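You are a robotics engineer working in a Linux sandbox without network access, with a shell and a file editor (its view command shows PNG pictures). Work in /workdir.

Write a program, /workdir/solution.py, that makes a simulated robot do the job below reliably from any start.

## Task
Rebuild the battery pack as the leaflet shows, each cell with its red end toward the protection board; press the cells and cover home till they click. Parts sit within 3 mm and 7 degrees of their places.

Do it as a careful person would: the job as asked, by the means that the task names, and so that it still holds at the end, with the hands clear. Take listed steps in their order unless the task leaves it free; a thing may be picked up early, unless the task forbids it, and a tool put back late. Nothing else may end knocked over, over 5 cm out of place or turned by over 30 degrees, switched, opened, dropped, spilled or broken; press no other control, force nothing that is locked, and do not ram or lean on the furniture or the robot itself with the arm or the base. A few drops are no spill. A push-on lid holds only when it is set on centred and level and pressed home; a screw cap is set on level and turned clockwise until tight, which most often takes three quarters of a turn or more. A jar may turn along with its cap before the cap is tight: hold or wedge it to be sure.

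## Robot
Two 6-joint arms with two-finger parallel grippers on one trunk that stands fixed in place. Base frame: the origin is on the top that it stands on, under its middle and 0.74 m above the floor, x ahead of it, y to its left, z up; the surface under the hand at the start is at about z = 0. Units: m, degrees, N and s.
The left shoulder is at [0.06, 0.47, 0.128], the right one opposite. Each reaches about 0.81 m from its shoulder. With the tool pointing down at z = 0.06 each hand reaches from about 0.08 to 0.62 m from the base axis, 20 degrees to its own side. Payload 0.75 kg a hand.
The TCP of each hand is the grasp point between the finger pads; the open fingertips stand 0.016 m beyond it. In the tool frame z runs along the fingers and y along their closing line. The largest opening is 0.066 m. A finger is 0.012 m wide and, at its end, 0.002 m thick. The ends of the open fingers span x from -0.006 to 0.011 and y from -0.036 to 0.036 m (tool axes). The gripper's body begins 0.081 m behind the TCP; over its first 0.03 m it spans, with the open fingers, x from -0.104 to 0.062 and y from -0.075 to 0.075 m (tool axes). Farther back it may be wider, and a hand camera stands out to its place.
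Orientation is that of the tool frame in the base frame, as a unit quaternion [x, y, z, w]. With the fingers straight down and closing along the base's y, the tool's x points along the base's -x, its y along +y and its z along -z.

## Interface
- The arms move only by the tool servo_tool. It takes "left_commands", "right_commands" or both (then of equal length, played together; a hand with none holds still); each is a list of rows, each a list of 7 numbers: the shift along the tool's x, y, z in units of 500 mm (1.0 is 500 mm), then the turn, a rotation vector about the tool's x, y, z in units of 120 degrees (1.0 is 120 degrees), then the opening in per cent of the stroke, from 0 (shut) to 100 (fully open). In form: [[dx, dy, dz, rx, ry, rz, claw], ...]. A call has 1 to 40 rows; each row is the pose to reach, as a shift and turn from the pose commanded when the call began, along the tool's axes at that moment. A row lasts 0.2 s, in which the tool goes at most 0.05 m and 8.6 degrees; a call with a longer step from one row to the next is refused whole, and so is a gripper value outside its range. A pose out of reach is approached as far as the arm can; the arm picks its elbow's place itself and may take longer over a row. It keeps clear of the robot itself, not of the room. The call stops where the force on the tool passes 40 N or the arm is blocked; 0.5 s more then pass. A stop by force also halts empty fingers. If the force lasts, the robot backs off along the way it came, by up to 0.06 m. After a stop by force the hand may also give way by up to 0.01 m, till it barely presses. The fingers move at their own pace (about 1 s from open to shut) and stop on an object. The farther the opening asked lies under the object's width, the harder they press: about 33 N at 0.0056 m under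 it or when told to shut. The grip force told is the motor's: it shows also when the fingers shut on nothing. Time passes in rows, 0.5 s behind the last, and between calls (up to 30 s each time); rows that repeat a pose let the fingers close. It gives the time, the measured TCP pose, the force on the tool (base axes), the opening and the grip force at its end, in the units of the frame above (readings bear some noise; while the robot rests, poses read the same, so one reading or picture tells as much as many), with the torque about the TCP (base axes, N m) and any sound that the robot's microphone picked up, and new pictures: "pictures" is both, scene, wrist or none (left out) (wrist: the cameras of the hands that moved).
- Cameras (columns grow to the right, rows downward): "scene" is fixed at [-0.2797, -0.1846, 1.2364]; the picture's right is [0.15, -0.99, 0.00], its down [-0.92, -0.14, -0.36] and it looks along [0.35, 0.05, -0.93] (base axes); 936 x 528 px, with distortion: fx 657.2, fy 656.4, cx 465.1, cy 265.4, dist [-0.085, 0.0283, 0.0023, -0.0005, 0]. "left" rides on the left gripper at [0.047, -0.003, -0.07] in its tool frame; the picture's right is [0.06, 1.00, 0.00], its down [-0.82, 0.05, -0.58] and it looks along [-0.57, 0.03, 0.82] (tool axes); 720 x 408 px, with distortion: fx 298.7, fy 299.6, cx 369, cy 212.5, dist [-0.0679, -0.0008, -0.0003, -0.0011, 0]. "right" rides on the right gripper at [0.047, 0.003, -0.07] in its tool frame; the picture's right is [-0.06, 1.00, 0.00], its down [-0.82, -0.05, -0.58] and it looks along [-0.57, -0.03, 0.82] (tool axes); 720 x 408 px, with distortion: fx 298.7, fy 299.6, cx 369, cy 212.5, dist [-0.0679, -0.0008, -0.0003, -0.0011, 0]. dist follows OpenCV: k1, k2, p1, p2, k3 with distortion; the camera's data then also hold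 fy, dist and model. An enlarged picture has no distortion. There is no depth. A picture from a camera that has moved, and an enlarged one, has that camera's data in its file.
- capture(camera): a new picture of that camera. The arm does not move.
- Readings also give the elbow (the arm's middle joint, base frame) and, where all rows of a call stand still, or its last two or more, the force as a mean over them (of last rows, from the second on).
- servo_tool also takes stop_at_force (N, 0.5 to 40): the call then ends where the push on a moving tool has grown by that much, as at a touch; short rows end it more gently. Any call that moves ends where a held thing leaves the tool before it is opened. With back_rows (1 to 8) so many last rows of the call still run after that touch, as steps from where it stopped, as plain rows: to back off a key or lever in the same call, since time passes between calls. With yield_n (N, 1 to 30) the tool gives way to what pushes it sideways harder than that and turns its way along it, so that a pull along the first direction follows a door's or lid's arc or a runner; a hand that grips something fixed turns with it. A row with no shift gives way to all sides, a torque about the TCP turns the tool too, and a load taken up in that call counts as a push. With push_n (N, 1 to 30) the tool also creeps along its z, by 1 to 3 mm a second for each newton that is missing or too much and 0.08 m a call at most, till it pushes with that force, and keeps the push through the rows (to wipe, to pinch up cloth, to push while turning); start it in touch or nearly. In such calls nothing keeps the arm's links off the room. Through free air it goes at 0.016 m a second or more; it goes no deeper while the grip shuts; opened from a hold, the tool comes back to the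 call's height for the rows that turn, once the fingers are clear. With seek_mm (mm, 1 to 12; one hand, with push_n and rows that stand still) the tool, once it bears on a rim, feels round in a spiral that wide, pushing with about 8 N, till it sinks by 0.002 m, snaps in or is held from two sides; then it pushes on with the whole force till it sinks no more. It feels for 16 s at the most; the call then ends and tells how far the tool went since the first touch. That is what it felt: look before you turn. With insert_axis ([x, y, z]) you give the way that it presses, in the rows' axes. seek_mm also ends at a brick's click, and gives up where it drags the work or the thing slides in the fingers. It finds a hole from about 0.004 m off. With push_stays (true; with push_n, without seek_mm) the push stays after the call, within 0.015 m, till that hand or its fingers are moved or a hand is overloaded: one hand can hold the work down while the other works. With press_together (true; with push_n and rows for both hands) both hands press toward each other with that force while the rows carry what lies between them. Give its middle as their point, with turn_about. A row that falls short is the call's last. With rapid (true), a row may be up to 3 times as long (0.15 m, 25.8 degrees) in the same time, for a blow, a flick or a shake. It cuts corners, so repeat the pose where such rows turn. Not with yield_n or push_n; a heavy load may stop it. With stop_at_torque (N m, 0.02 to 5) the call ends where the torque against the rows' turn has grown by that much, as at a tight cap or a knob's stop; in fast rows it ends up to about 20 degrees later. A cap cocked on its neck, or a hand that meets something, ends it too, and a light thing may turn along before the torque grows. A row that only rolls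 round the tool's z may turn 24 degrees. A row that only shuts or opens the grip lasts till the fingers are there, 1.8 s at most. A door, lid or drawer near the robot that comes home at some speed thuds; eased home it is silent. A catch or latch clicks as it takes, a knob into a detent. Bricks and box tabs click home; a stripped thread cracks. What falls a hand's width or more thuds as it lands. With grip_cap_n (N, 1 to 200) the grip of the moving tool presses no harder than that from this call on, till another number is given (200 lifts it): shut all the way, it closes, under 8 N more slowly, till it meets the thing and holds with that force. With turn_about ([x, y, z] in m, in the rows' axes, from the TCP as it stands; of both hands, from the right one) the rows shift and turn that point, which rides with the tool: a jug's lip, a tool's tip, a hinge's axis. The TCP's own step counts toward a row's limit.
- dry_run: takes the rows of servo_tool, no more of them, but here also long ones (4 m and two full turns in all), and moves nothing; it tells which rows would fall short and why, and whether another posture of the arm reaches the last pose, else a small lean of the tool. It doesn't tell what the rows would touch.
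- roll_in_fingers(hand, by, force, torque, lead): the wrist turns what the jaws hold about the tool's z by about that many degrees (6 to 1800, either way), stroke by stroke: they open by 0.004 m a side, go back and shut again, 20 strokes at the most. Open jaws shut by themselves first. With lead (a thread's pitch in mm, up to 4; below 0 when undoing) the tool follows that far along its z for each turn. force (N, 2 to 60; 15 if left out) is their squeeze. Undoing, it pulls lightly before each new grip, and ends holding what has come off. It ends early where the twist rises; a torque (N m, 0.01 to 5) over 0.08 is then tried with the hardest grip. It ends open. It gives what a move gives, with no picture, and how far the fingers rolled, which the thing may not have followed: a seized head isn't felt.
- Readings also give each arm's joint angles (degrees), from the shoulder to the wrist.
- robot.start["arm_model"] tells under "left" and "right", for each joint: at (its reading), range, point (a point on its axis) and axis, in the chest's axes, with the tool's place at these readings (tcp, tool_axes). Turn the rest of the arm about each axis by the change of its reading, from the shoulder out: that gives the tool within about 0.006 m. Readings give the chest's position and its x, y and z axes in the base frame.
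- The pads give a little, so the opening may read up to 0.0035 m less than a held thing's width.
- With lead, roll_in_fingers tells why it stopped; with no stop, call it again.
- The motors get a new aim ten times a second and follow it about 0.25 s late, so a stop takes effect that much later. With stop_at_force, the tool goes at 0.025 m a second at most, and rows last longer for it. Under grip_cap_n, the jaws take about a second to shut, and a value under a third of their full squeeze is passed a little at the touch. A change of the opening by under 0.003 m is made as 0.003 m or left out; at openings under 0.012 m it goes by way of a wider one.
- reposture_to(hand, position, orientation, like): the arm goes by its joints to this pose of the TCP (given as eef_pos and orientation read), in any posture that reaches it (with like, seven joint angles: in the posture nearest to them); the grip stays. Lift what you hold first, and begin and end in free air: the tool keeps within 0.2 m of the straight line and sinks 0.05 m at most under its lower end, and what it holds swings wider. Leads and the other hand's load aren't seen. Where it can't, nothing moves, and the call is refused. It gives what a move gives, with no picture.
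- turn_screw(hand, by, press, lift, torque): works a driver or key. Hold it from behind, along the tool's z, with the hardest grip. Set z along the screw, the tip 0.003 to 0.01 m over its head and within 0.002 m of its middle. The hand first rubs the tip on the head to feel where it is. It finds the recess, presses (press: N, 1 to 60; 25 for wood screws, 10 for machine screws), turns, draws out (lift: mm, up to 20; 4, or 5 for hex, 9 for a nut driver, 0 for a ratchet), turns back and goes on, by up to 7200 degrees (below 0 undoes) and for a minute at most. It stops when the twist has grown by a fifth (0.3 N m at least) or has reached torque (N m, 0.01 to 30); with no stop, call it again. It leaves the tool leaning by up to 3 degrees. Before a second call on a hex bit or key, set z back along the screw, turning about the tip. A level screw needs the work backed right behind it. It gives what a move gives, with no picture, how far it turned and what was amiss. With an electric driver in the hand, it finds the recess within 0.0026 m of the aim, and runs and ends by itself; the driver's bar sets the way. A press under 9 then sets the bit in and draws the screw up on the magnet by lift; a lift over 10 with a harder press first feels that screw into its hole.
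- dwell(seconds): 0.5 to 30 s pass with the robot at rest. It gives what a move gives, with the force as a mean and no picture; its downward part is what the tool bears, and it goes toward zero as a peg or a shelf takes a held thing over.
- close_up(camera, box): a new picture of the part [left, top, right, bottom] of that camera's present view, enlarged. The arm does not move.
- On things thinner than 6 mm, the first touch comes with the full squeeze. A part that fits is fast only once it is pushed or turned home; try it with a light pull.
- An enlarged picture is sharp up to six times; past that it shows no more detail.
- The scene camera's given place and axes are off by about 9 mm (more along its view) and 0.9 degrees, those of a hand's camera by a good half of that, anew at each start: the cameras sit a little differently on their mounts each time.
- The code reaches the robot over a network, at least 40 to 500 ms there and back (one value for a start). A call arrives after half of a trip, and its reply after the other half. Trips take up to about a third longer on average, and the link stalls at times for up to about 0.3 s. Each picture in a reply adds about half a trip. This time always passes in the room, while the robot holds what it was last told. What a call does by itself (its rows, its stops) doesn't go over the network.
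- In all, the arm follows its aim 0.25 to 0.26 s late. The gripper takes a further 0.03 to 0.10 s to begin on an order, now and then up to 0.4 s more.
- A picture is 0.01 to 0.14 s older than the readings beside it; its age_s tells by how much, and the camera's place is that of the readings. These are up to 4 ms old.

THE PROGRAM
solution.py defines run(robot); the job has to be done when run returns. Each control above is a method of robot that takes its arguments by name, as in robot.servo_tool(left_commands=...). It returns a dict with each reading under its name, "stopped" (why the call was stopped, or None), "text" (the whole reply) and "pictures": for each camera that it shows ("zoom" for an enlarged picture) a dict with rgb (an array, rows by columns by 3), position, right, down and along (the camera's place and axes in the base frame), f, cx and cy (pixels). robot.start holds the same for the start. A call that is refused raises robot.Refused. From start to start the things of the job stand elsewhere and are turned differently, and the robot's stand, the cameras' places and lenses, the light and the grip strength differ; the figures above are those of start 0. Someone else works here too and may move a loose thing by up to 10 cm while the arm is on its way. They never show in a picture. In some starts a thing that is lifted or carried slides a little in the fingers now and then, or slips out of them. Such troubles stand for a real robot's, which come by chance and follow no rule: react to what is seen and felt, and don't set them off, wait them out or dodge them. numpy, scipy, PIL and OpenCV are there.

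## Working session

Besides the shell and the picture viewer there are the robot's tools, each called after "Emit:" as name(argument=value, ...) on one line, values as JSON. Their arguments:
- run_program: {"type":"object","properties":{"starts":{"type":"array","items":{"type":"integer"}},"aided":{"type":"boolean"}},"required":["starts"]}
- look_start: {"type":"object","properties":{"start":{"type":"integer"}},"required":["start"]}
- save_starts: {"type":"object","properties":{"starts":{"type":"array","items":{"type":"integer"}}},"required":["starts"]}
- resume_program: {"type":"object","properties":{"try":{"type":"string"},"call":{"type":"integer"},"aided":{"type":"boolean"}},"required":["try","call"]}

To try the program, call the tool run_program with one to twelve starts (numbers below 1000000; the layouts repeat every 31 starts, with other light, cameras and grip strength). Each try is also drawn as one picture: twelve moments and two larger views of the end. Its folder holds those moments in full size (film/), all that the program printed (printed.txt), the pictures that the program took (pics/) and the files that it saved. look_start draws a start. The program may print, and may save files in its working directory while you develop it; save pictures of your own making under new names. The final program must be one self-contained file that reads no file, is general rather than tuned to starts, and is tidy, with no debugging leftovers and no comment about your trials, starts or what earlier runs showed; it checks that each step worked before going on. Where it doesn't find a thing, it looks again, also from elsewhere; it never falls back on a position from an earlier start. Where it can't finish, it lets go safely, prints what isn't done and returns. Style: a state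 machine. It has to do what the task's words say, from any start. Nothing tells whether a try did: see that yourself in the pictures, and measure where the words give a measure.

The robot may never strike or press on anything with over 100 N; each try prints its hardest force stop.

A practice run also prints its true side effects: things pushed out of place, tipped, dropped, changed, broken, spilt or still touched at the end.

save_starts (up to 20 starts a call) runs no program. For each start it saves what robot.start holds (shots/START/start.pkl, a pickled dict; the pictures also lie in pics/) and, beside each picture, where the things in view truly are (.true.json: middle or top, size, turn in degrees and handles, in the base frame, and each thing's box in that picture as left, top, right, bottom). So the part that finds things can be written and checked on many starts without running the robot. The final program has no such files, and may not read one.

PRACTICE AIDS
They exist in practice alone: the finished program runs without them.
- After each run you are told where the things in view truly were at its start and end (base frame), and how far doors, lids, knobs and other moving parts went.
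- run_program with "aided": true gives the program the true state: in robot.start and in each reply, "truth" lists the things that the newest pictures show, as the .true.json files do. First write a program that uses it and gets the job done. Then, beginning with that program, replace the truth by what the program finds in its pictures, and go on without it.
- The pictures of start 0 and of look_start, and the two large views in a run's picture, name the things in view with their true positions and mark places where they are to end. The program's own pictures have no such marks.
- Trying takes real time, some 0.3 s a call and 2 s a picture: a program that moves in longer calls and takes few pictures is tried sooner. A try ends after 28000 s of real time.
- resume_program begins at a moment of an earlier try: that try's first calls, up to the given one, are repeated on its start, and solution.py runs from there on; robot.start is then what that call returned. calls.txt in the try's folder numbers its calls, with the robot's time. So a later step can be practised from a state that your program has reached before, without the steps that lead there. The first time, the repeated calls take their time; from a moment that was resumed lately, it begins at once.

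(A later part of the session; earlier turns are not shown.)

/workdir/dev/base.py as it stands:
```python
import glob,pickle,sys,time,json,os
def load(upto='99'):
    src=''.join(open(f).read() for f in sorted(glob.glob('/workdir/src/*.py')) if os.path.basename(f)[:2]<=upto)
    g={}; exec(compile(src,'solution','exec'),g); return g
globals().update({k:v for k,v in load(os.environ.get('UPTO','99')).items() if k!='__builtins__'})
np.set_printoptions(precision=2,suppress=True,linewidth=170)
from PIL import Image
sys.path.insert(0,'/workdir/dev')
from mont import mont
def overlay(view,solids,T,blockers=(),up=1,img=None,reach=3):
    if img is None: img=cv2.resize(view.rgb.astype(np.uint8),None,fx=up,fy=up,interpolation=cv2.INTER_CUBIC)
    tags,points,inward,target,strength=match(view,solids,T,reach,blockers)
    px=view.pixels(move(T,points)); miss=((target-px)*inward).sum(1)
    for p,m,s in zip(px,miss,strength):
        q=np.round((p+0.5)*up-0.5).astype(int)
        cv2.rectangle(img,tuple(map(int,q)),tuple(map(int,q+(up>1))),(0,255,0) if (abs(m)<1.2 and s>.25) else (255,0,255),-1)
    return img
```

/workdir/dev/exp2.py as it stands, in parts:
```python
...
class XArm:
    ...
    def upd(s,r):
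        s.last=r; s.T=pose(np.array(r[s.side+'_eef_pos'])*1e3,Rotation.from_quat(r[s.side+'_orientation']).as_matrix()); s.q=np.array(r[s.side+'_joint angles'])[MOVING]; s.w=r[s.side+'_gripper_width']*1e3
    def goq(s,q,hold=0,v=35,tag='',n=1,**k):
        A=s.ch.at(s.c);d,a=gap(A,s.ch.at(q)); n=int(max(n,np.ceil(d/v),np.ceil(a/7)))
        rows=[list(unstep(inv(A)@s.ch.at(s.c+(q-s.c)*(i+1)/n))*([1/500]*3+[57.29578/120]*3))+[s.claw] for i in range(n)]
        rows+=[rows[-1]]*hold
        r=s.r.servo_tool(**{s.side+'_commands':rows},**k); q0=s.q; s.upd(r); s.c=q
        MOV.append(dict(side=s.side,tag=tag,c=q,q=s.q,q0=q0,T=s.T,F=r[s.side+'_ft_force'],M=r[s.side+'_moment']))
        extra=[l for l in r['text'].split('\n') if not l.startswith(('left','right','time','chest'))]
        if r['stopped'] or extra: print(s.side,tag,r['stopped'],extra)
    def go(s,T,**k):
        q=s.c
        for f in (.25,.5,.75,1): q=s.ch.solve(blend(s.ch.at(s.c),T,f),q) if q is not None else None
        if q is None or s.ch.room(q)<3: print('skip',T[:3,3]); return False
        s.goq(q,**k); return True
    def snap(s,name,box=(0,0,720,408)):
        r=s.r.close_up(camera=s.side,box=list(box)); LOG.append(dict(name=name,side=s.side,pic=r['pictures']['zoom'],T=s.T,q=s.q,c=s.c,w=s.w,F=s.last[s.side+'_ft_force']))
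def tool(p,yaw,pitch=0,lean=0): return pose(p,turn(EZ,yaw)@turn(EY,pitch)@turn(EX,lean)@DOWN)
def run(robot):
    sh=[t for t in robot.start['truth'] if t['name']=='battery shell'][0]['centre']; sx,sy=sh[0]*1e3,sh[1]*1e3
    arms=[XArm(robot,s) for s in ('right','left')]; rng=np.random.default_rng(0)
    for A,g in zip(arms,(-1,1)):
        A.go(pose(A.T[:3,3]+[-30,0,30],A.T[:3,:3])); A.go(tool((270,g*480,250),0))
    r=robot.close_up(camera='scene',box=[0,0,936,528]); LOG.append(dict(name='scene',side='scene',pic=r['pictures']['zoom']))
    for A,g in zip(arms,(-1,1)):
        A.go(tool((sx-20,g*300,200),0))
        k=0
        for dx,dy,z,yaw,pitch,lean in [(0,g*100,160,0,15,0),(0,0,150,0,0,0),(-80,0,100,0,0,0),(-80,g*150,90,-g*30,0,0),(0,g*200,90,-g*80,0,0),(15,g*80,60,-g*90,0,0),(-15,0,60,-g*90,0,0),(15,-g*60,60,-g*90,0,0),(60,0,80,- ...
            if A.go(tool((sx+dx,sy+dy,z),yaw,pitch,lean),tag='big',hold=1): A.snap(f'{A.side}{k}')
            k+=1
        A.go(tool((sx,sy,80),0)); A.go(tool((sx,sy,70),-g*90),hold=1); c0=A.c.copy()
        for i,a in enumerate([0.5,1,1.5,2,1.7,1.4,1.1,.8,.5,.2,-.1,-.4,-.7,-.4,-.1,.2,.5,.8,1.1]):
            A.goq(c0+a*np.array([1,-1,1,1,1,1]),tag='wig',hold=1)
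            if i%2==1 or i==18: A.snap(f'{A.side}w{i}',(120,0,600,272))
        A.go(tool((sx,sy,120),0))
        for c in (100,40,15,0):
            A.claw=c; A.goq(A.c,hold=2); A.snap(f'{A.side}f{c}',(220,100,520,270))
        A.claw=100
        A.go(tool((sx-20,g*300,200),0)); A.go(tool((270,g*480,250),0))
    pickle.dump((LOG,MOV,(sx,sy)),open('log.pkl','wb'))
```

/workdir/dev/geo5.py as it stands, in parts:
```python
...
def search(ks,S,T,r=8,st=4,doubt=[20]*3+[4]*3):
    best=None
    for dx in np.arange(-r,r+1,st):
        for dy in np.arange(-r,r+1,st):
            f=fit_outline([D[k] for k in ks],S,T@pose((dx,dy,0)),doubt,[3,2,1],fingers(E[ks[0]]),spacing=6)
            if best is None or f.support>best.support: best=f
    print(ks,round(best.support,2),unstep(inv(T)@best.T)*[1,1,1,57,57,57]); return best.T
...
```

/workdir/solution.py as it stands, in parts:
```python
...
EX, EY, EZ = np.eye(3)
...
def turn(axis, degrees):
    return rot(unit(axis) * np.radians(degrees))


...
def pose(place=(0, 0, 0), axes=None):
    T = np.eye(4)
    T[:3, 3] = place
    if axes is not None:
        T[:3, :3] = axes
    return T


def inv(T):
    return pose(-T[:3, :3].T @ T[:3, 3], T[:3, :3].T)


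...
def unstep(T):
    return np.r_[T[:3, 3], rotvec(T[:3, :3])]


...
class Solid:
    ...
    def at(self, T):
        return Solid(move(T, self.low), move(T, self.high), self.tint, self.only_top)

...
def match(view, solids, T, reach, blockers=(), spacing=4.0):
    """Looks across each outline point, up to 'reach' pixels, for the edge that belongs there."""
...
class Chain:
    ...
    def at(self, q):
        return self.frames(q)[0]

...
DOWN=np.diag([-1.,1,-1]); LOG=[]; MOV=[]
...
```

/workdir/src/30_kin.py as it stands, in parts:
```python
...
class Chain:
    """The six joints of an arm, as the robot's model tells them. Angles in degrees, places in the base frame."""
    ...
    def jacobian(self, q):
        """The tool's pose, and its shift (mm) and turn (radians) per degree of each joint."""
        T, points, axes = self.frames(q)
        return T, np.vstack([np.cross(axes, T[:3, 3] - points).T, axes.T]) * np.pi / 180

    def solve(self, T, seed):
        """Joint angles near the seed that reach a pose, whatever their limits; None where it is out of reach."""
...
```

View /workdir/start0/pics/000_scene.png

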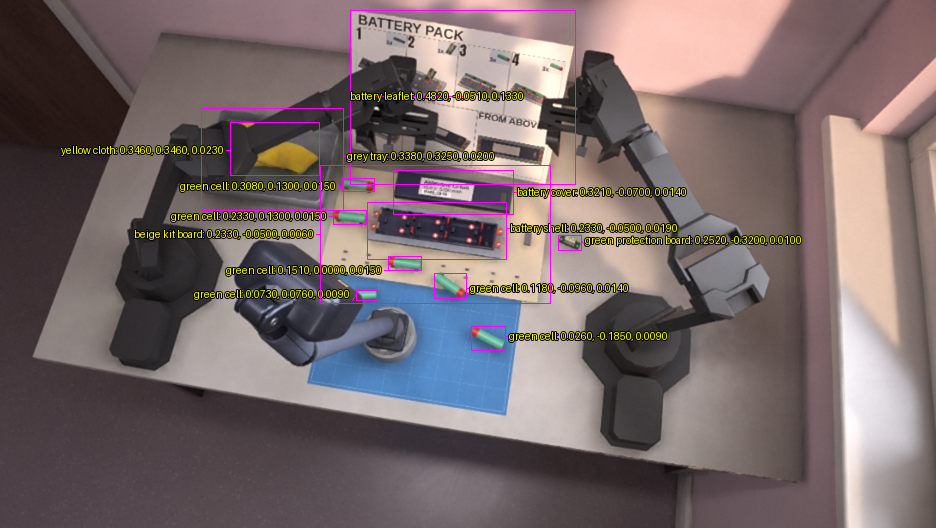

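View /workdir/dev/a.png

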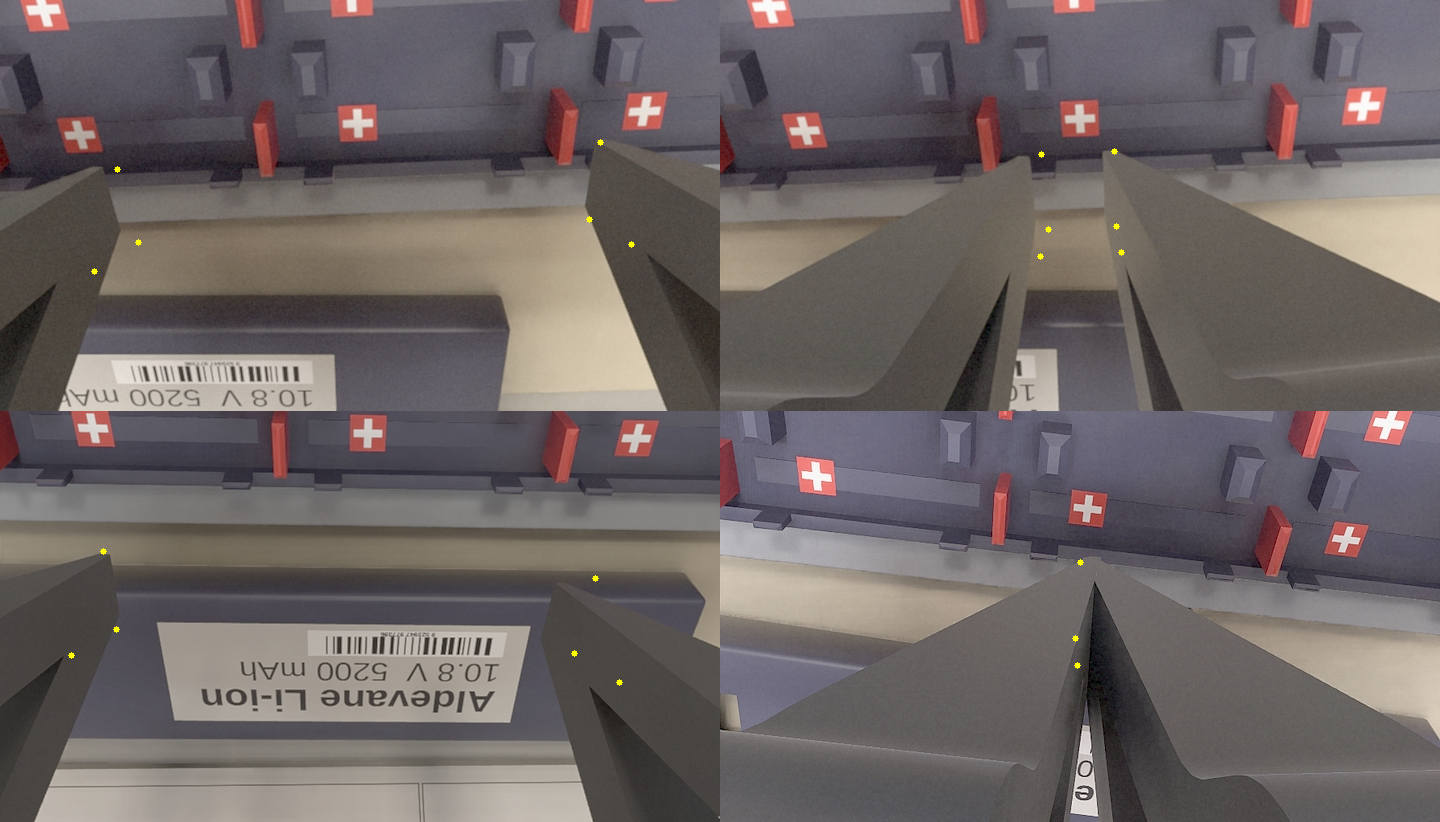

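```bash
cd /workdir && ls runs runs/006_start2 runs/006_start2/film && cat dev/t2.py dev/mont.py && python3 - <<'E'
import pickle,json
st=pickle.load(open('shots/2/start.pkl','rb'))
print(st.keys()); print(st['arm_model']['left']); print({k:(v if k!='rgb' else v.shape) for k,v in st['pictures']['scene'].items()})
print(json.dumps(json.load(open('shots/2/pics/000_scene.true.json')))[:3000])
E
```

```text
runs:
003_start5
004_start5
005_start5
006_start2
006_start20
006_start7

runs/006_start2:
calls.txt
film
film.png
log.pkl
pics
printed.txt
solution.py

runs/006_start2/film:
00_0s.png
01_15s.png
02_35s.png
03_50s.png
04_67s.png
05_78s.png
06_97s.png
07_110s.png
08_131s.png
09_146s.png
10_174s.png
11_188s.png
from ba import *
np.set_printoptions(precision=1)
OUT=[]
for s in (2,7,20):
    LOG,MOV,sh=pickle.load(open(f'runs/006_start{s}/log.pkl','rb'))
    for i,side in enumerate(('right','left')):
        W=[m for m in MOV if m['side']==side and m['tag']=='wig']
        C=np.array([m['c'] for m in W]);Q=np.array([m['q'] for m in W])
        if 0:
            print('cmd',(C[:,0]-C[0,0]))
            for j in range(6): print(' j',j,(Q[:,j]-C[0,j])*(-1 if j==1 else 1))
        B=[m for m in MOV if m['side']==side and m['tag']=='big']
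        E=np.array([m['q']-m['c'] for m in B]); S=np.array([np.sign(m['q']-m['q0'])*(abs(m['q']-m['q0'])>1) for m in B])
        if 0: print(s,side,'up/down',' | '.join(f"{E[S[:,j]>0,j].mean():.2f}~{E[S[:,j]>0,j].std():.2f} {E[S[:,j]<0,j].mean():.2f}~{E[S[:,j]<0,j].std():.2f}" for j in range(6)))
    S2B=pose((*sh,0),turn(EZ,-90))
    for e in LOG[1:]:
        if 'f' in e['name'][len(e['side']):]: continue
        v=View(e['pic']); T0=inv(v.told)@S2B; e2=dict(p=e['T'][:3,3]/1e3,R=e['T'][:3,:3],w=e['w']/1e3,pic=e['pic']); bl=fingers(e2)
        c=inv(T0); piv=np.r_[np.clip(c[0,3]+c[0,2]*60,-100,100),0,15]
        t=time.time()
        T=slide(v,JIG+FITTINGS,T0,(30,30),(-3,0,3),(-14,-7,0,7,14),3.0,bl,piv)
        f=fit_outline([v],JIG+FITTINGS,T,[15]*3+[5]*3,[8,8,6,4,2,1,1],bl,piv,5)
        e['fit']=f; C=S2B@inv(f.T); e['true']=C
        OUT.append(dict(s=s,side=e['side'],name=e['name'],q=e['q'],c=e['c'],T=e['T'],told=v.told,true=C,sup=f.support,firm=f.firmness,S2B=S2B))
        if f.support<.85: print(s,e['name'],f'{f.support:.2f}',f.count,C[:3,3]-v.told[:3,3],np.degrees(rotvec(C[:3,:3]@v.told[:3,:3].T)),round(time.time()-t,2))
pickle.dump(OUT,open('dev/cal.pkl','wb'))
import sys
from PIL import Image
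def mont(files,out='/workdir/dev/a.png',cols=2,scale=1.0):
    ims=[Image.open(f) if isinstance(f,str) else Image.fromarray(f) for f in files]
    ims=[i.resize((int(i.width*scale),int(i.height*scale)),Image.LANCZOS) for i in ims]
    w=max(i.width for i in ims);h=max(i.height for i in ims)
    W=Image.new('RGB',(w*cols,h*((len(ims)+cols-1)//cols)))
    for k,i in enumerate(ims): W.paste(i,((k%cols)*w,(k//cols)*h))
    W.save(out)
if __name__=='__main__':
    mont(sys.argv[3:],cols=int(sys.argv[1]),scale=float(sys.argv[2]))
dict_keys(['stopped', 'text', 'time', 'left_eef_pos', 'left_orientation', 'left_ft_force', 'left_moment', 'left_gripper_width', 'left_finger_force', 'left_joint angles', 'left_elbow', 'right_eef_pos', 'right_orientation', 'right_ft_force', 'right_moment', 'right_gripper_width', 'right_finger_force', 'right_joint angles', 'right_elbow', 'chest position', 'chest axes', 'pictures', 'arm_model'])
{'at': [53.45, 24.27, 0.0, 58.63, 0.11, 98.42, 53.05], 'range': [[-175.0, 175.0], [-104.0, 70.0], [0.0, 0.0], [2.0, 178.0], [-175.0, 175.0], [-105.0, 126.0], [-175.0, 175.0]], 'point': [[0.06, 0.47, -0.048], [0.06, 0.47, 0.0], [0.06, 0.47, 0.0], [0.1658, 0.3274, 0.2491], [0.284, 0.1679, 0.2738], [0.3431, 0.0882, 0.2862], [0.3415, 0.09, 0.1815]], 'axis': [[0.0, 0.0, -1.0], [0.8033, 0.5956, 0.0], [0.0, 0.0, 0.0], [0.8033, 0.5956, 0.0], [-0.591, 0.7971, -0.1237], [0.8034, 0.5954, -0.0018], [0.0151, -0.0173, 0.9997]], 'slides': [False, False, False, False, False, False, False], 'tcp': [0.3401, 0.0917, 0.0865], 'tool_axes': [[-0.9999, 0.0062, 0.0144], [0.0065, 0.9998, 0.0172], [-0.0143, 0.0173, -0.9997]]}
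{'position': array([ 0.0035, -0.0293,  0.9467]), 'right': array([-0.0073, -1.    ,  0.    ]), 'down': array([-0.9771,  0.0072, -0.2126]), 'along': array([ 0.2126, -0.0016, -0.9771]), 'f': 595.9, 'cx': 465.1, 'cy': 265.4, 'fy': 595.2, 'dist': array([-0.085 ,  0.0283,  0.0023, -0.0005,  0.    ]), 'model': 'radial', 'age_s': 0.046, 'rgb': (528, 936, 3)}
{"time_s": 0.0, "things": [{"name": "green protection board", "centre": [0.296, -0.235, 0.01], "size": [0.018, 0.044, 0.02], "yaw": 77.0, "tilt": 0, "foot_top_z": [0.0, 0.02], "box": [583, 215, 598, 242]}, {"name": "green cell", "centre": [0.17, 0.124, 0.014], "size": [0.065, 0.018, 0.018], "yaw": -123.0, "tilt": 11, "foot_top_z": [0.003, 0.025], "box": [351, 286, 390, 317]}, {"name": "green cell", "centre": [0.181, -0.034, 0.014], "size": [0.065, 0.018, 0.018], "yaw": 136.0, "tilt": 11, "foot_top_z": [0.003, 0.025], "box": [452, 278, 488, 314]}, {"name": "green cell", "centre": [0.187, -0.092, 0.014], "size": [0.065, 0.018, 0.018], "yaw": -4.0, "tilt": 11, "foot_top_z": [0.003, 0.025], "box": [500, 271, 514, 313]}, {"name": "green cell", "centre": [0.201, -0.15, 0.015], "size": [0.065, 0.018, 0.018], "yaw": 90.0, "tilt": 0, "foot_top_z": [0.005, 0.024], "box": [522, 278, 564, 289]}, {"name": "green cell", "centre": [0.283, 0.18, 0.015], "size": [0.065, 0.018, 0.018], "yaw": 90.0, "tilt": 0, "foot_top_z": [0.005, 0.024], "box": [318, 228, 359, 240]}, {"name": "green cell", "centre": [0.358, 0.18, 0.015], "size": [0.065, 0.018, 0.018], "yaw": -90.0, "tilt": 0, "foot_top_z": [0.005, 0.024], "box": [321, 185, 361, 196]}, {"name": "battery cover", "centre": [0.383, -0.081, 0.014], "size": [0.242, 0.058, 0.018], "yaw": -92.0, "tilt": 0, "foot_top_z": [0.005, 0.023], "box": [424, 157, 571, 197]}, {"name": "battery shell", "centre":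 [0.283, 0.0, 0.019], "size": [0.272, 0.084, 0.027], "yaw": -90.0, "tilt": 0, "foot_top_z": [0.005, 0.032], "box": [364, 209, 533, 260]}, {"name": "beige kit board", "centre": [0.283, 0.0, 0.006], "size": [0.44, 0.24, 0.011], "yaw": -90.0, "tilt": 0, "foot_top_z": [0.0, 0.011], "box": [312, 168, 585, 308]}, {"name": "battery leaflet", "centre": [0.528, 0.0, 0.133], "size": [0.42, 0.193, 0.265], "yaw": -90.0, "tilt": 0, "foot_top_z": [0.0, 0.265], "box": [293, -12, 600, 153]}, {"name": "grey tray", "centre": [0.388, 0.375, 0.02], "size": [0.27, 0.19, 0.04], "yaw": -90.0, "tilt": 0, "foot_top_z": [0.0, 0.04], "box": [141, 115, 310, 230]}, {"name": "yellow cloth", "centre": [0.396, 0.396, 0.023], "corners": [[0.32, 0.5, 0.005], [0.368, 0.297, 0.023], [0.417, 0.285, 0.005], [0.389, 0.506, 0.03]], "top_z": 0.057, "own_corners": [[0.417, 0.285, 0.005], [0.427, 0.399, 0.005], [0.317, 0.472, 0.005], [0.451, 0.364, 0.005]], "lies_open": 0.21, "box": [146, 128, 287, 190]}]}
```

```bash
cd /workdir && cat > dev/t6.py <<'E'
from base import *
for s in (2,7,20):
    st=pickle.load(open(f'shots/{s}/start.pkl','rb'))
    LOG,MOV,sh=pickle.load(open(f'runs/006_start{s}/log.pkl','rb'))
    for side in ('right','left'):
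        ch=Chain(st['arm_model'][side],st)
        M=[m for m in MOV if m['side']==side and m['tag'] in('big','wig')]
        E=[];TAU=[]
        for m in M:
            q=ch.solve(m['T'],m['q']); T,J=ch.jacobian(q); J=J*180/np.pi; J[:3]/=1000
            E.append(m['c']-q); TAU.append(J.T@np.r_[m['F'],m['M']])
        E=np.array(E);TAU=np.array(TAU); ok=np.abs(E).max(1)<3
        out=[]
        for j in range(6):
            p=np.polyfit(TAU[ok,j],E[ok,j],1); out.append(f'{p[0]:6.2f} {p[1]:5.2f} r{np.std(E[ok,j]-np.polyval(p,TAU[ok,j])):.2f}/{np.std(E[ok,j]):.2f}')
        print(s,side,ok.sum(),len(ok),' | '.join(out))
E
python3 dev/t6.py; head -c 1500 runs/006_start2/printed.txt; head -5 runs/006_start2/calls.txt; python3 -c "
import pickle;st=pickle.load(open('/workdir/shots/2/start.pkl','rb'));print(st['text'])"
```

```text
2 right 34 34  -0.11 -0.02 r0.23/0.23 |   0.28 -0.72 r0.63/0.65 |  -0.12  0.26 r0.62/0.66 |  -0.61  0.51 r0.23/0.24 |  -0.05 -0.22 r0.36/0.37 |  -3.85 -0.12 r0.22/0.37
2 left 33 33  -0.25 -0.04 r0.22/0.24 |   0.41 -0.39 r0.51/0.59 |  -0.08  0.13 r0.41/0.45 |  -0.45  0.20 r0.20/0.22 |  -0.08 -0.11 r0.28/0.31 |  -4.13  0.00 r0.23/0.33
7 right 35 35  -0.25 -0.05 r0.21/0.22 |   0.51 -0.87 r0.59/0.64 |  -0.19 -0.13 r0.37/0.51 |  -0.20  1.02 r0.21/0.22 |  -0.03 -0.10 r0.31/0.32 |  -4.58 -0.33 r0.27/0.44
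7 left 30 30  -0.21 -0.02 r0.29/0.30 |   0.23 -0.33 r0.66/0.70 |  -0.05  0.02 r0.71/0.72 |  -0.86  0.34 r0.15/0.20 |  -0.11 -0.04 r0.40/0.45 |  -3.25 -0.05 r0.17/0.27
20 right 2 34   0.53 -0.06 r0.00/0.02 | -301.37 230.45 r0.00/0.35 |  -4.39  8.29 r0.00/0.49 |  -1.23  0.15 r0.00/0.25 |  -4.13  5.02 r0.00/0.43 |   1.79  0.01 r0.00/0.08
20 left 3 33   0.24  0.86 r1.28/1.28 |   2.51 -1.57 r0.08/0.57 |  -0.99  1.83 r0.04/1.65 |   0.17  0.34 r0.07/0.08 |   0.86 -1.22 r0.31/1.08 |  28.33  1.59 r0.47/1.04
skip [283. 100.  70.]
skip [ 283. -100.   70.]
skip [ 283. -104.   60.]
1 1.1 s servo_tool
2 3.5 s servo_tool
3 4.7 s servo_tool
4 8.0 s servo_tool
5 8.2 s close_up
time: 0.0
left_eef_pos: [0.3401, 0.0917, 0.2146]
left_orientation: [0.004, 1.0, 0.009, -0.007]
left_ft_force: [0.3, 0.2, -0.4]
left_moment: [0.02, -0.01, 0.04]
left_gripper_width: 0.066
left_finger_force: 0.0
left_joint angles: [53.4, 24.3, 0.0, 58.6, 0.1, 98.4, 53.1]
left_elbow: [0.1659, 0.327, 0.3771]
right_eef_pos: [0.3517, -0.2244, 0.2165]
right_orientation: [-0.003, 1.0, -0.006, -0.008]
right_ft_force: [0.9, 0.0, -0.2]
right_moment: [-0.01, 0.01, 0.03]
right_gripper_width: 0.066
right_finger_force: 0.0
right_joint angles: [40.1, 5.0, 0.0, 86.1, 0.0, 90.1, 39.7]
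right_elbow: [0.1249, -0.415, 0.4219]
chest position: [-0.0, 0.0, 0.1281]
chest axes: [[1.0, 0.0, 0.0], [0.0, 1.0, 0.0], [0.0, 0.0, 1.0]]
```

```bash
cd /workdir && python3 - <<'E'
s=open('dev/exp2.py').read()
head=s[:s.index('def run(robot)')]
head=head.replace("extra=[l for l in r['text'].split('\\n') if not l.startswith(('left','right','time','chest'))]","extra=xt(r)")
head+='''
import re
def xt(r): return [l for l in r['text'].split('\\n') if not re.match(r'(left|right)_(eef_pos|orientation|ft_force|moment|gripper_width|finger_force|joint angles|elbow|mean force):|time:|chest ',l)]
def rows_to(A,Ts):
    C=A.ch.at(A.c); return [list(unstep(inv(C)@T)*([1/500]*3+[57.29578/120]*3))+[A.claw] for T in Ts]
'''
open('dev/xlib.py','w').write(head)
open('dev/exp3.py','w').write('''
def run(robot):
    sh=[t for t in robot.start['truth'] if t['name']=='battery shell'][0]['centre']; sx,sy=sh[0]*1e3,sh[1]*1e3
    arms=[XArm(robot,s) for s in ('right','left')]
    for A,g in zip(arms,(-1,1)):
        A.go(pose(A.T[:3,3]+[-30,0,30],A.T[:3,:3])); A.go(tool((270,g*480,250),0))
    A=arms[0]
    A.go(tool((sx-20,-250,200),0))
    for yaw in (0,-90,90):
      for name,path in (('x',[(260-6*i,0,30) for i in range(36)]),('y',[(0,-260+6*i,30) for i in range(36)]),('d',[(180-4.24*i,-180+4.24*i,30) for i in range(36)])):
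        r=robot.dry_run(right_commands=rows_to(A,[tool((260,-200,200),yaw/2),tool(np.add(path[0],(0,0,170)),yaw)]+[tool(p,yaw) for p in path]))
        print('DRY',yaw,name,[k for k in r if k not in robot.start],xt(r))
    T=tool((sx,sy-170,120),-90); q=A.ch.solve(T,A.c+[0,0,0,0,0,-90])
    r=robot.reposture_to(hand='right',position=list(T[:3,3]/1e3),orientation=list(Rotation.from_matrix(T[:3,:3]).as_quat()),like=[q[0],q[1],0,*q[2:]])
    t0=A.last['time']; q0=A.q; A.upd(r); A.c=q; print('REP',xt(r),r['time']-t0,A.q-q,np.sign(A.q-q0))
    for k in range(2):
        A.goq(A.c+(1-2*k)*np.array([3,-3,3,3,3,3.]),hold=1); print('  e',A.q-A.c)
    for A,g in zip(arms,(-1,1)):
        if g>0: arms[0].go(tool((270,-480,250),0)); A.go(tool((sx-20,250,200),0))
        A.go(tool((sx-120,g*300,150),0)); A.go(tool((sx-100,g*280,60),0))
        for c in (100,70,40,28,12):
            A.claw=c; A.goq(A.c,hold=2); A.snap(f'{A.side}f{c}',(220,100,520,270)); 
            if c in (100,28): A.snap(f'{A.side}F{c}')
        if g<0:
            A.claw=0; A.goq(A.c,hold=2); A.snap('closed',(220,100,520,270))
            A.go(tool((sx-100,g*280,45),0)); 
            A.go(tool((sx-100,g*280,0),0),stop_at_force=6,v=3); print('TOUCH',A.T[:3,3],A.last['right_ft_force'])
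            for k in range(3):
                r=robot.servo_tool(right_commands=[[0,0,3/500,0,0,0,0]]*3); A.upd(r); print(' deeper',A.T[:3,3],r['right_ft_force'],r.get('right_mean force'),xt(r))
            for k in range(3):
                r=robot.servo_tool(right_commands=[[0,0,5/500,0,0,0,0]]*3); A.upd(r); print(' deeper5',A.T[:3,3],r['right_ft_force'],r.get('right_mean force'),xt(r))
            for k in range(6):
                r=robot.servo_tool(right_commands=[[0,0,-6/500,0,0,0,0]]*3); A.upd(r); print(' up6',A.T[:3,3],r['right_ft_force'],r.get('right_mean force'),xt(r))
            t0=r['time']; r=robot.servo_tool(right_commands=[[0,0,0,0,0,0,0]]*15,push_n=20); A.upd(r); print(' push',r['time']-t0,A.T[:3,3],r['right_ft_force'],r.get('right_mean force'),xt(r))
            for k in range(3):
                r=robot.servo_tool(right_commands=[[0,0,-10/500,0,0,0,0]]*3); A.upd(r); print(' up10',A.T[:3,3],r['right_ft_force'],r.get('right_mean force'),xt(r))
            r=robot.servo_tool(right_commands=[[0,0,-40/500,0,0,0,0]]*3); A.upd(r)
            T=tool((sx-100,g*280,120),0); q=A.ch.solve(T,A.q)
            r=robot.reposture_to(hand='right',position=list(T[:3,3]/1e3),orientation=list(Rotation.from_matrix(T[:3,:3]).as_quat()),like=[q[0],q[1],0,*q[2:]]); A.upd(r); A.c=q; print('REP',A.q-q)
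        A.claw=100; A.go(tool((sx-100,g*280,150),0))
    pickle.dump((LOG,MOV,(sx,sy)),open('log.pkl','wb'))
''')
E
cat src/*.py dev/xlib.py dev/exp3.py > solution.py; python3 -c "
import json
for s in (2,5,9,11,14,16):
    print(s,[(t['name'][-5:],[round(c*1000) for c in t['centre'][:2]]) for t in json.load(open(f'shots/{s}/pics/000_scene.true.json'))['things'] if t['name'][-4:] in ('cell','oard','hell')])"
```

```text
2 [('board', [296, -235]), (' cell', [170, 124]), (' cell', [181, -34]), (' cell', [187, -92]), (' cell', [201, -150]), (' cell', [283, 180]), (' cell', [358, 180]), ('shell', [283, 0]), ('board', [283, 0])]
5 [('board', [235, -303]), (' cell', [151, 100]), (' cell', [151, 0]), (' cell', [117, -86]), (' cell', [135, -186]), (' cell', [233, 130]), (' cell', [326, 132]), ('shell', [233, -50]), ('board', [233, -50])]
9 [('board', [85, -247]), (' cell', [151, 100]), (' cell', [111, 7]), (' cell', [137, -60]), (' cell', [137, -208]), (' cell', [233, 118]), (' cell', [339, 124]), ('shell', [233, -50]), ('board', [233, -50])]
11 [('board', [211, -297]), (' cell', [124, 76]), (' cell', [105, 9]), (' cell', [19, -181]), (' cell', [135, -215]), (' cell', [233, 130]), (' cell', [308, 130]), ('shell', [233, -50]), ('board', [233, -50])]
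14 [('board', [262, -301]), (' cell', [150, 22]), (' cell', [201, -50]), (' cell', [201, -129]), (' cell', [173, -270]), (' cell', [269, 88]), (' cell', [375, 79]), ('shell', [283, -100]), ('board', [283, -100])]
16 [('board', [227, -291]), (' cell', [129, 20]), (' cell', [201, 0]), (' cell', [202, -102]), (' cell', [200, -181]), (' cell', [275, 145]), (' cell', [358, 130]), ('shell', [283, -50]), ('board', [283, -50])]
```

Emit:
run_program(starts=[2], aided=true)

```text
start 2: the program ran to its end; ended at 81 s after 67 calls; force stops 0; side effects: none; picture: runs/007_start2/film.png
truly, at the start (base frame, m): green protection board middle [0.296, -0.235, 0.01], turned 77.0 degrees; green cell middle [0.17, 0.124, 0.014], turned -123.0 degrees; green cell middle [0.181, -0.034, 0.014], turned 136.0 degrees; green cell middle [0.187, -0.092, 0.014], turned -4.0 degrees; green cell middle [0.201, -0.15, 0.015], turned 90.0 degrees; green cell middle [0.283, 0.18, 0.015], turned 90.0 degrees; green cell middle [0.358, 0.18, 0.015], turned -90.0 degrees; battery cover middle [0.383, -0.081, 0.014], turned -92.0 degrees; battery shell middle [0.283, 0.0, 0.019], turned -90.0 degrees; beige kit board middle [0.283, 0.0, 0.006], turned -90.0 degrees; battery leaflet middle [0.528, 0.0, 0.133], turned -90.0 degrees; grey tray middle [0.388, 0.375, 0.02], turned -90.0 degrees; yellow cloth middle [0.396, 0.396, 0.023], its own corners [[0.417, 0.285, 0.005], [0.427, 0.399, 0.005], [0.317, 0.472, 0.005], [0.451, 0.364, 0.005]], 21% lying open
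truly, at the end (base frame, m): green protection board middle [0.296, -0.235, 0.01], turned 77.0 degrees; green cell middle [0.17, 0.124, 0.014], turned -123.0 degrees; green cell middle [0.181, -0.034, 0.014], turned 136.0 degrees; green cell middle [0.187, -0.092, 0.014], turned -4.0 degrees; green cell middle [0.201, -0.15, 0.015], turned 90.0 degrees; green cell middle [0.283, 0.18, 0.015], turned 90.0 degrees; green cell middle [0.358, 0.18, 0.015], turned -90.0 degrees; battery cover middle [0.383, -0.081, 0.014], turned -92.0 degrees; grey tray middle [0.388, 0.375, 0.02], turned -90.0 degrees; yellow cloth middle [0.396, 0.396, 0.023], its own corners [[0.417, 0.285, 0.005], [0.427, 0.399, 0.005], [0.317, 0.472, 0.005], [0.451, 0.364, 0.005]], 21% lying open; battery shell middle [0.283, 0.0, 0.019], turned -90.0 degrees; beige kit board middle [0.283, 0.0, 0.006], turned -90.0 degrees; battery leaflet middle [0.528, 0.0, 0.133], turned -90.0 degrees
0.56, 2.11] ["right joints allow a turn about the tool's z of: [30.0, -310.0]"]
 deeper5 [ 280.3 -170.4   93.9] [0.1, 1.1, 1.8] [0.24, 0.71, 2.01] ["right joints allow a turn about the tool's z of: [30.0, -310.0]"]
 up6 [ 278.6 -172.8   93.9] [-2.7, -2.1, -0.5] [-1.93, -2.59, -0.75] ["right joints allow a turn about the tool's z of: [30.0, -310.0]"]
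 up6 [ 278.3 -173.2   96.3] [-1.4, -2.0, -2.4] [-1.1, -1.48, -2.29] ["right joints allow a turn about the tool's z of: [30.0, -310.0]"]
 up6 [ 278.8 -172.6  100.6] [-0.1, 0.3, -3.1] [-0.48, 0.04, -2.91] ["right joints allow a turn about the tool's z of: [30.0, -310.0]"]
 up6 [ 278.9 -172.8  107.1] [0.2, 1.4, -2.8] [-0.4, 0.99, -3.34] ["right joints allow a turn about the tool's z of: [30.0, -310.0]"]
 up6 [ 279.  -173.7  112.6] [-0.1, 1.0, -2.7] [-0.25, 1.05, -3.24] ["right joints allow a turn about the tool's z of: [30.0, -310.0]"]
 up6 [ 279.4 -173.4  118.6] [-0.9, 1.6, -4.2] [-0.43, 0.76, -3.17] ["right joints allow a turn about the tool's z of: [30.0, -310.0]"]
 push 3.799999999999997 [ 281.1 -171.6   49.7] [-0.1, -0.1, 2.0] [0.12, 1.04, 1.75] ["right joints allow a turn about the tool's z of: [30.0, -310.0]"]
 up10 [ 278.  -175.7   49.8] [-0.3, -0.6, -2.5] [-0.5, 0.3, -2.3] ["right joints allow a turn about the tool's z of: [30.0, -310.0]"]
 up10 [ 278.1 -176.2   59.2] [-0.3, -0.1, -3.8] [-0.59, 0.12, -3.25] ["right joints allow a turn about the tool's z of: [30.0, -310.0]"]
 up10 [ 278.7 -175.4   69. ] [0.1, -0.2, -4.3] [-0.62, 0.68, -3.37] ["right joints allow a turn about the tool's z of: [30.0, -310.0]"]
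REP [-0.35  0.58  0.08  0.06  0.12  0.31]
right  None ["right joints allow a turn about the tool's z of: [110.0, -230.0]"]
right  None ["right joints allow a turn about the tool's z of: [170.0, -170.0]"]
left  None ["left joints allow a turn about the tool's z of: [220.0, -120.0]"]
left  None ["left joints allow a turn about the tool's z of: [230.0, -110.0]"]
left  None ["left joints allow a turn about the tool's z of: [230.0, -110.0]"]
left  None ["left joints allow a turn about the tool's z of: [230.0, -110.0]"]
left  None ["left joints allow a turn about the tool's z of: [230.0, -110.0]"]
left  None ["left joints allow a turn about the tool's z of: [230.0, -110.0]"]
left  None ["left joints allow a turn about the tool's z of: [230.0, -110.0]"]
left  None ["left joints allow a turn about the tool's z of: [230.0, -110.0]"]
left  None ["left joints allow a turn about the tool's z of: [230.0, -110.0]"]
```

```bash
cd /workdir && grep -v "^\(left\|right\)  None" runs/007_start2/printed.txt | cut -c1-900 | sed 's/\["right joints allow[^]]*\]"\]//' | head -40
```

```text
DRY 0 x ['right hand would fall short'] ["right hand would fall short: row 19, 20, 21, 22, 23, 24, 25, 26, 27, 28, 29, 30, 31, 32, 33, 34, 35, 36, 37, 38 (row 19: the arm would meet the robot's body; short by 0.006 m and 0.0 degrees; no clear posture reaches the last pose from here)"]
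DRY 0 y ['right hand would fall short'] ["right hand would fall short: row 2, 3, 4, 5, 6, 7, 8, 9, 10, 11, 12, 13, 14, 15, 16, 17, 18, 19, 20, 21, 22, 23, 24, 25, 26, 27, 28, 29, 30, 31, 32, 33, 34, 35, 36, 37, 38 (row 2: the arm would meet the robot's body; short by 0.12 m and 0.0 degrees; no clear posture reaches the last pose from here)"]
DRY 0 d ['right hand would fall short'] ["right hand would fall short: row 14, 15, 16, 17, 18, 19, 20, 21, 22, 23, 24, 25, 26, 27, 28, 29, 30, 31, 32, 33, 34, 35, 36, 37, 38 (row 14: the arm would meet the robot's body; short by 0.007 m and 0.0 degrees; no clear posture reaches the last pose from here)"]
DRY -90 x ['right hand would fall short'] ["right hand would fall short: row 19, 20, 21, 22, 23, 24, 25, 26, 27, 28, 29, 30, 31, 32, 33, 34, 35, 36, 37, 38 (row 19: the arm would meet the robot's body; short by 0.007 m and 0.0 degrees; no clear posture reaches the last pose from here)"]
DRY -90 y ['right hand would fall short'] ["right hand would fall short: row 2, 3, 4, 5, 6, 7, 8, 9, 10, 11, 12, 13, 14, 15, 16, 17, 18, 19, 20, 21, 22, 23, 24, 25, 26, 27, 28, 29, 30, 31, 32, 33, 34, 35, 36, 37, 38 (row 2: the arm would meet the robot's body; short by 0.121 m and 20.0 degrees; no clear posture reaches the last pose from here)"]
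DRY -90 d ['right hand would fall short'] ["right hand would fall short: row 14, 15, 16, 17, 18, 19, 20, 21, 22, 23, 24, 25, 26, 27, 28, 29, 30, 31, 32, 33, 34, 35, 36, 37, 38 (row 14: the arm would meet the robot's body; short by 0.007 m and 0.0 degrees; no clear posture reaches the last pose from here)"]
DRY 90 x ['right hand would fall short'] ["right hand would fall short: row 19, 20, 21, 22, 23, 24, 25, 26, 27, 28, 29, 30, 31, 32, 33, 34, 35, 36, 37, 38 (row 19: the arm would meet the robot's body; short by 0.007 m and 0.0 degrees; no clear posture reaches the last pose from here)"]
DRY 90 y ['right hand would fall short'] ["right hand would fall short: row 2, 3, 4, 5, 6, 7, 8, 9, 10, 11, 12, 13, 14, 15, 16, 17, 18, 19, 20, 21, 22, 23, 24, 25, 26, 27, 28, 29, 30, 31, 32, 33, 34, 35, 36, 37, 38 (row 2: the arm would meet the robot's body; short by 0.121 m and 20.0 degrees; no clear posture reaches the last pose from here)"]
DRY 90 d ['right hand would fall short'] ["right hand would fall short: row 14, 15, 16, 17, 18, 19, 20, 21, 22, 23, 24, 25, 26, 27, 28, 29, 30, 31, 32, 33, 34, 35, 36, 37, 38 (row 14: the arm would meet the robot's body; short by 0.007 m and 0.0 degrees; no clear posture reaches the last pose from here)"]
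REP [] 4.800000000000001 [ -0.17   0.11   1.04  -0.03  -0.   359.68] [ 1.  1. -1. -1. -1.  1.]
  e [ -0.07   1.01   0.34  -0.53  -0.1  359.88]
  e [  0.43   0.11   0.94   0.17   0.5  360.38]
skip [ 163. -300.  150.]
skip [ 183. -280.   60.]
skip [ 183. -280.   45.]
skip [ 183. -280.    0.]
TOUCH [ 278.  -172.6  114.8] [-2.7, -3.5, -0.9]
 deeper [ 279.3 -171.1  113.7] [-1.0, 0.2, 1.3] [-0.96, -0.51, 1.52] 
 deeper [ 280.2 -170.5  112. ] [-0.6, 0.2, 3.1] [-0.67, 0.85, 2.41] 
 deeper [ 280.4 -169.9  109.2] [0.4, 0.0, 2.4] [-0.34, 0.9, 2.35] 
 deeper5 [ 280.5 -169.7  103.1] [-0.2, 0.9, 2.4] [-0.4, 0.66, 2.03] 
 deeper5 [ 280.6 -169.8   98.4] [-1.2, 0.9, 2.3] [-0.14, 0.56, 2.11] 
 deeper5 [ 280.3 -170.4   93.9] [0.1, 1.1, 1.8] [0.24, 0.71, 2.01] 
 up6 [ 278.6 -172.8   93.9] [-2.7, -2.1, -0.5] [-1.93, -2.59, -0.75] 
 up6 [ 278.3 -173.2   96.3] [-1.4, -2.0, -2.4] [-1.1, -1.48, -2.29] 
 up6 [ 278.8 -172.6  100.6] [-0.1, 0.3, -3.1] [-0.48, 0.04, -2.91] 
 up6 [ 278.9 -172.8  107.1] [0.2, 1.4, -2.8] [-0.4, 0.99, -3.34] 
 up6 [ 279.  -173.7  112.6] [-0.1, 1.0, -2.7] [-0.25, 1.05, -3.24] 
 up6 [ 279.4 -173.4  118.6] [-0.9, 1.6, -4.2] [-0.43, 0.76, -3.17] 
 push 3.799999999999997 [ 281.1 -171.6   49.7] [-0.1, -0.1, 2.0] [0.12, 1.04, 1.75] 
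 up10 [ 278.  -175.7   49.8] [-0.3, -0.6, -2.5] [-0.5, 0.3, -2.3] 
 up10 [ 278.1 -176.2   59.2] [-0.3, -0.1, -3.8] [-0.59, 0.12, -3.25] 
 up10 [ 278.7 -175.4   69. ] [0.1, -0.2, -4.3] [-0.62, 0.68, -3.37] 
REP [-0.35  0.58  0.08  0.06  0.12  0.31]
```

View /workdir/runs/007_start2/film.png

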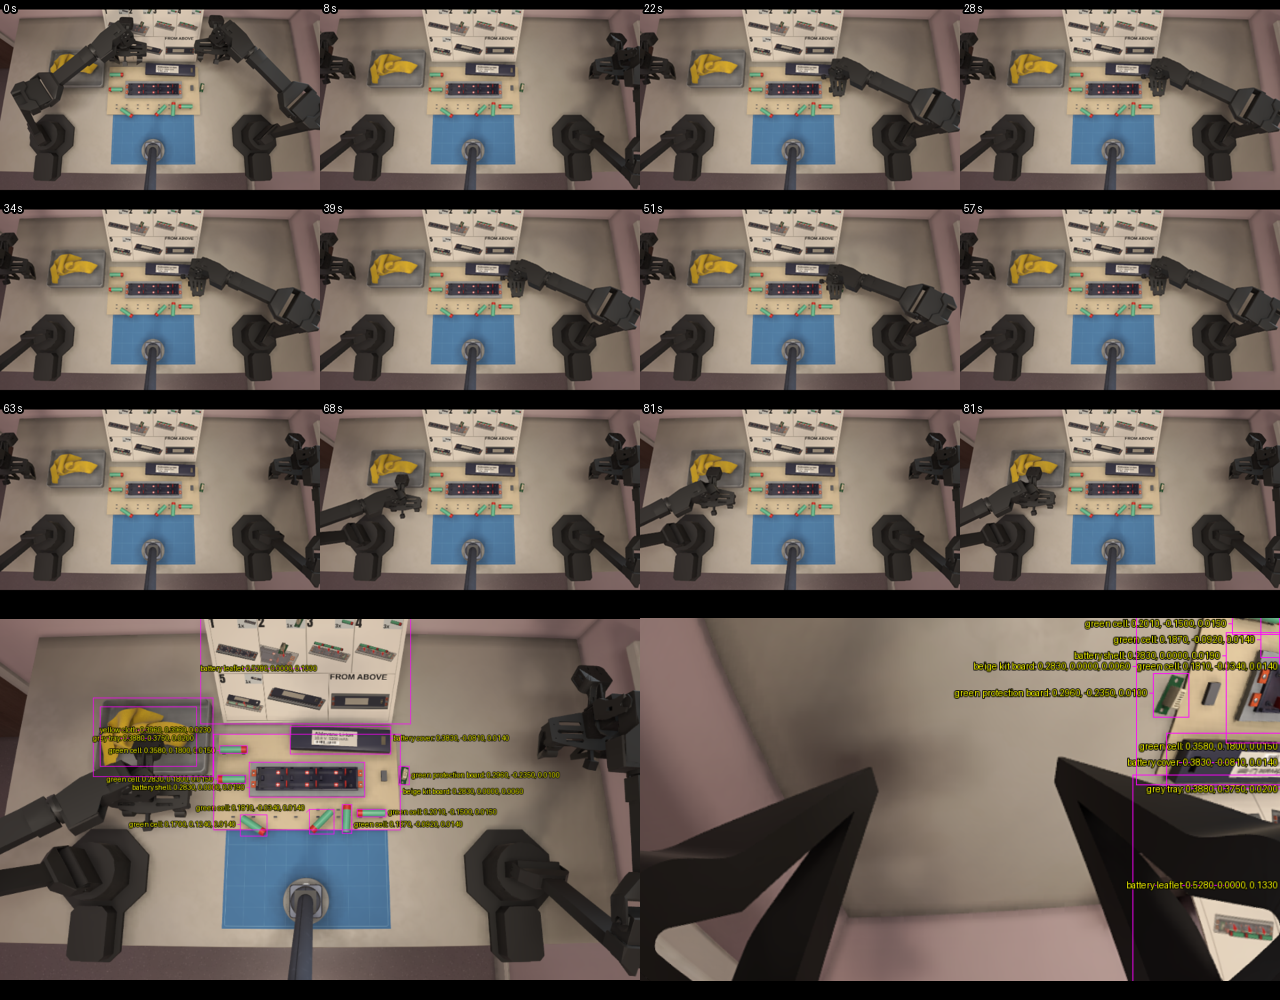

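```bash
cd /workdir && sed -i "s/|time:|chest '/|time:|chest |(left|right) joints allow'/" dev/xlib.py && cat > dev/exp4.py <<'E'
def run(robot):
    arms=[XArm(robot,s) for s in ('right','left')]
    for A,g in zip(arms,(-1,1)):
        A.go(pose(A.T[:3,3]+[-30,0,30],A.T[:3,:3])); A.go(tool((270,g*480,250),0))
    A=arms[0]
    A.go(tool((280,-200,200),0))
    def probe(direction,z,tilt,yaw,r0=240):
        d=turn(EZ,direction)@EX; R=turn(np.cross(EZ,d),tilt)@turn(EZ,yaw)@DOWN
        rs=[r0-6*i for i in range(37)]
        rows=rows_to(A,[pose((280,-200,200),turn(EZ,yaw/2)@DOWN),pose((280,-200,200),turn(EZ,yaw)@DOWN),pose(d*r0+EZ*z,R)]+[pose(d*r+EZ*z,R) for r in rs])
        t=xt(robot.dry_run(right_commands=rows))
        m=re.search(r'\(row (\d+): ([^;]*); short by ([\d.]+) m and ([\d.]+)',' '.join(t))
        if not m: return 'free'
        k=int(m[1])-4
        why='B' if 'body' in m[2] else m[2]
        return f'{rs[k]+float(m[3])*1000:.0f}{why}' if k>=0 else f'pre{m[1]}{why}{m[3]}'
    for z in (20,100,200,350):
        print('z',z,[(a,probe(a,z,0,0)) for a in (30,15,0,-15,-30,-45,-60,-75,-90)])
    for tilt in (15,30,45,60):
        for yaw in (0,90,180):
            print('tilt',tilt,'yaw',yaw,[(a,probe(a,20,tilt,yaw)) for a in (0,-30,-60,-80)])
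E
cat src/*.py dev/xlib.py dev/exp4.py > solution.py
```

```text
(no output)
```

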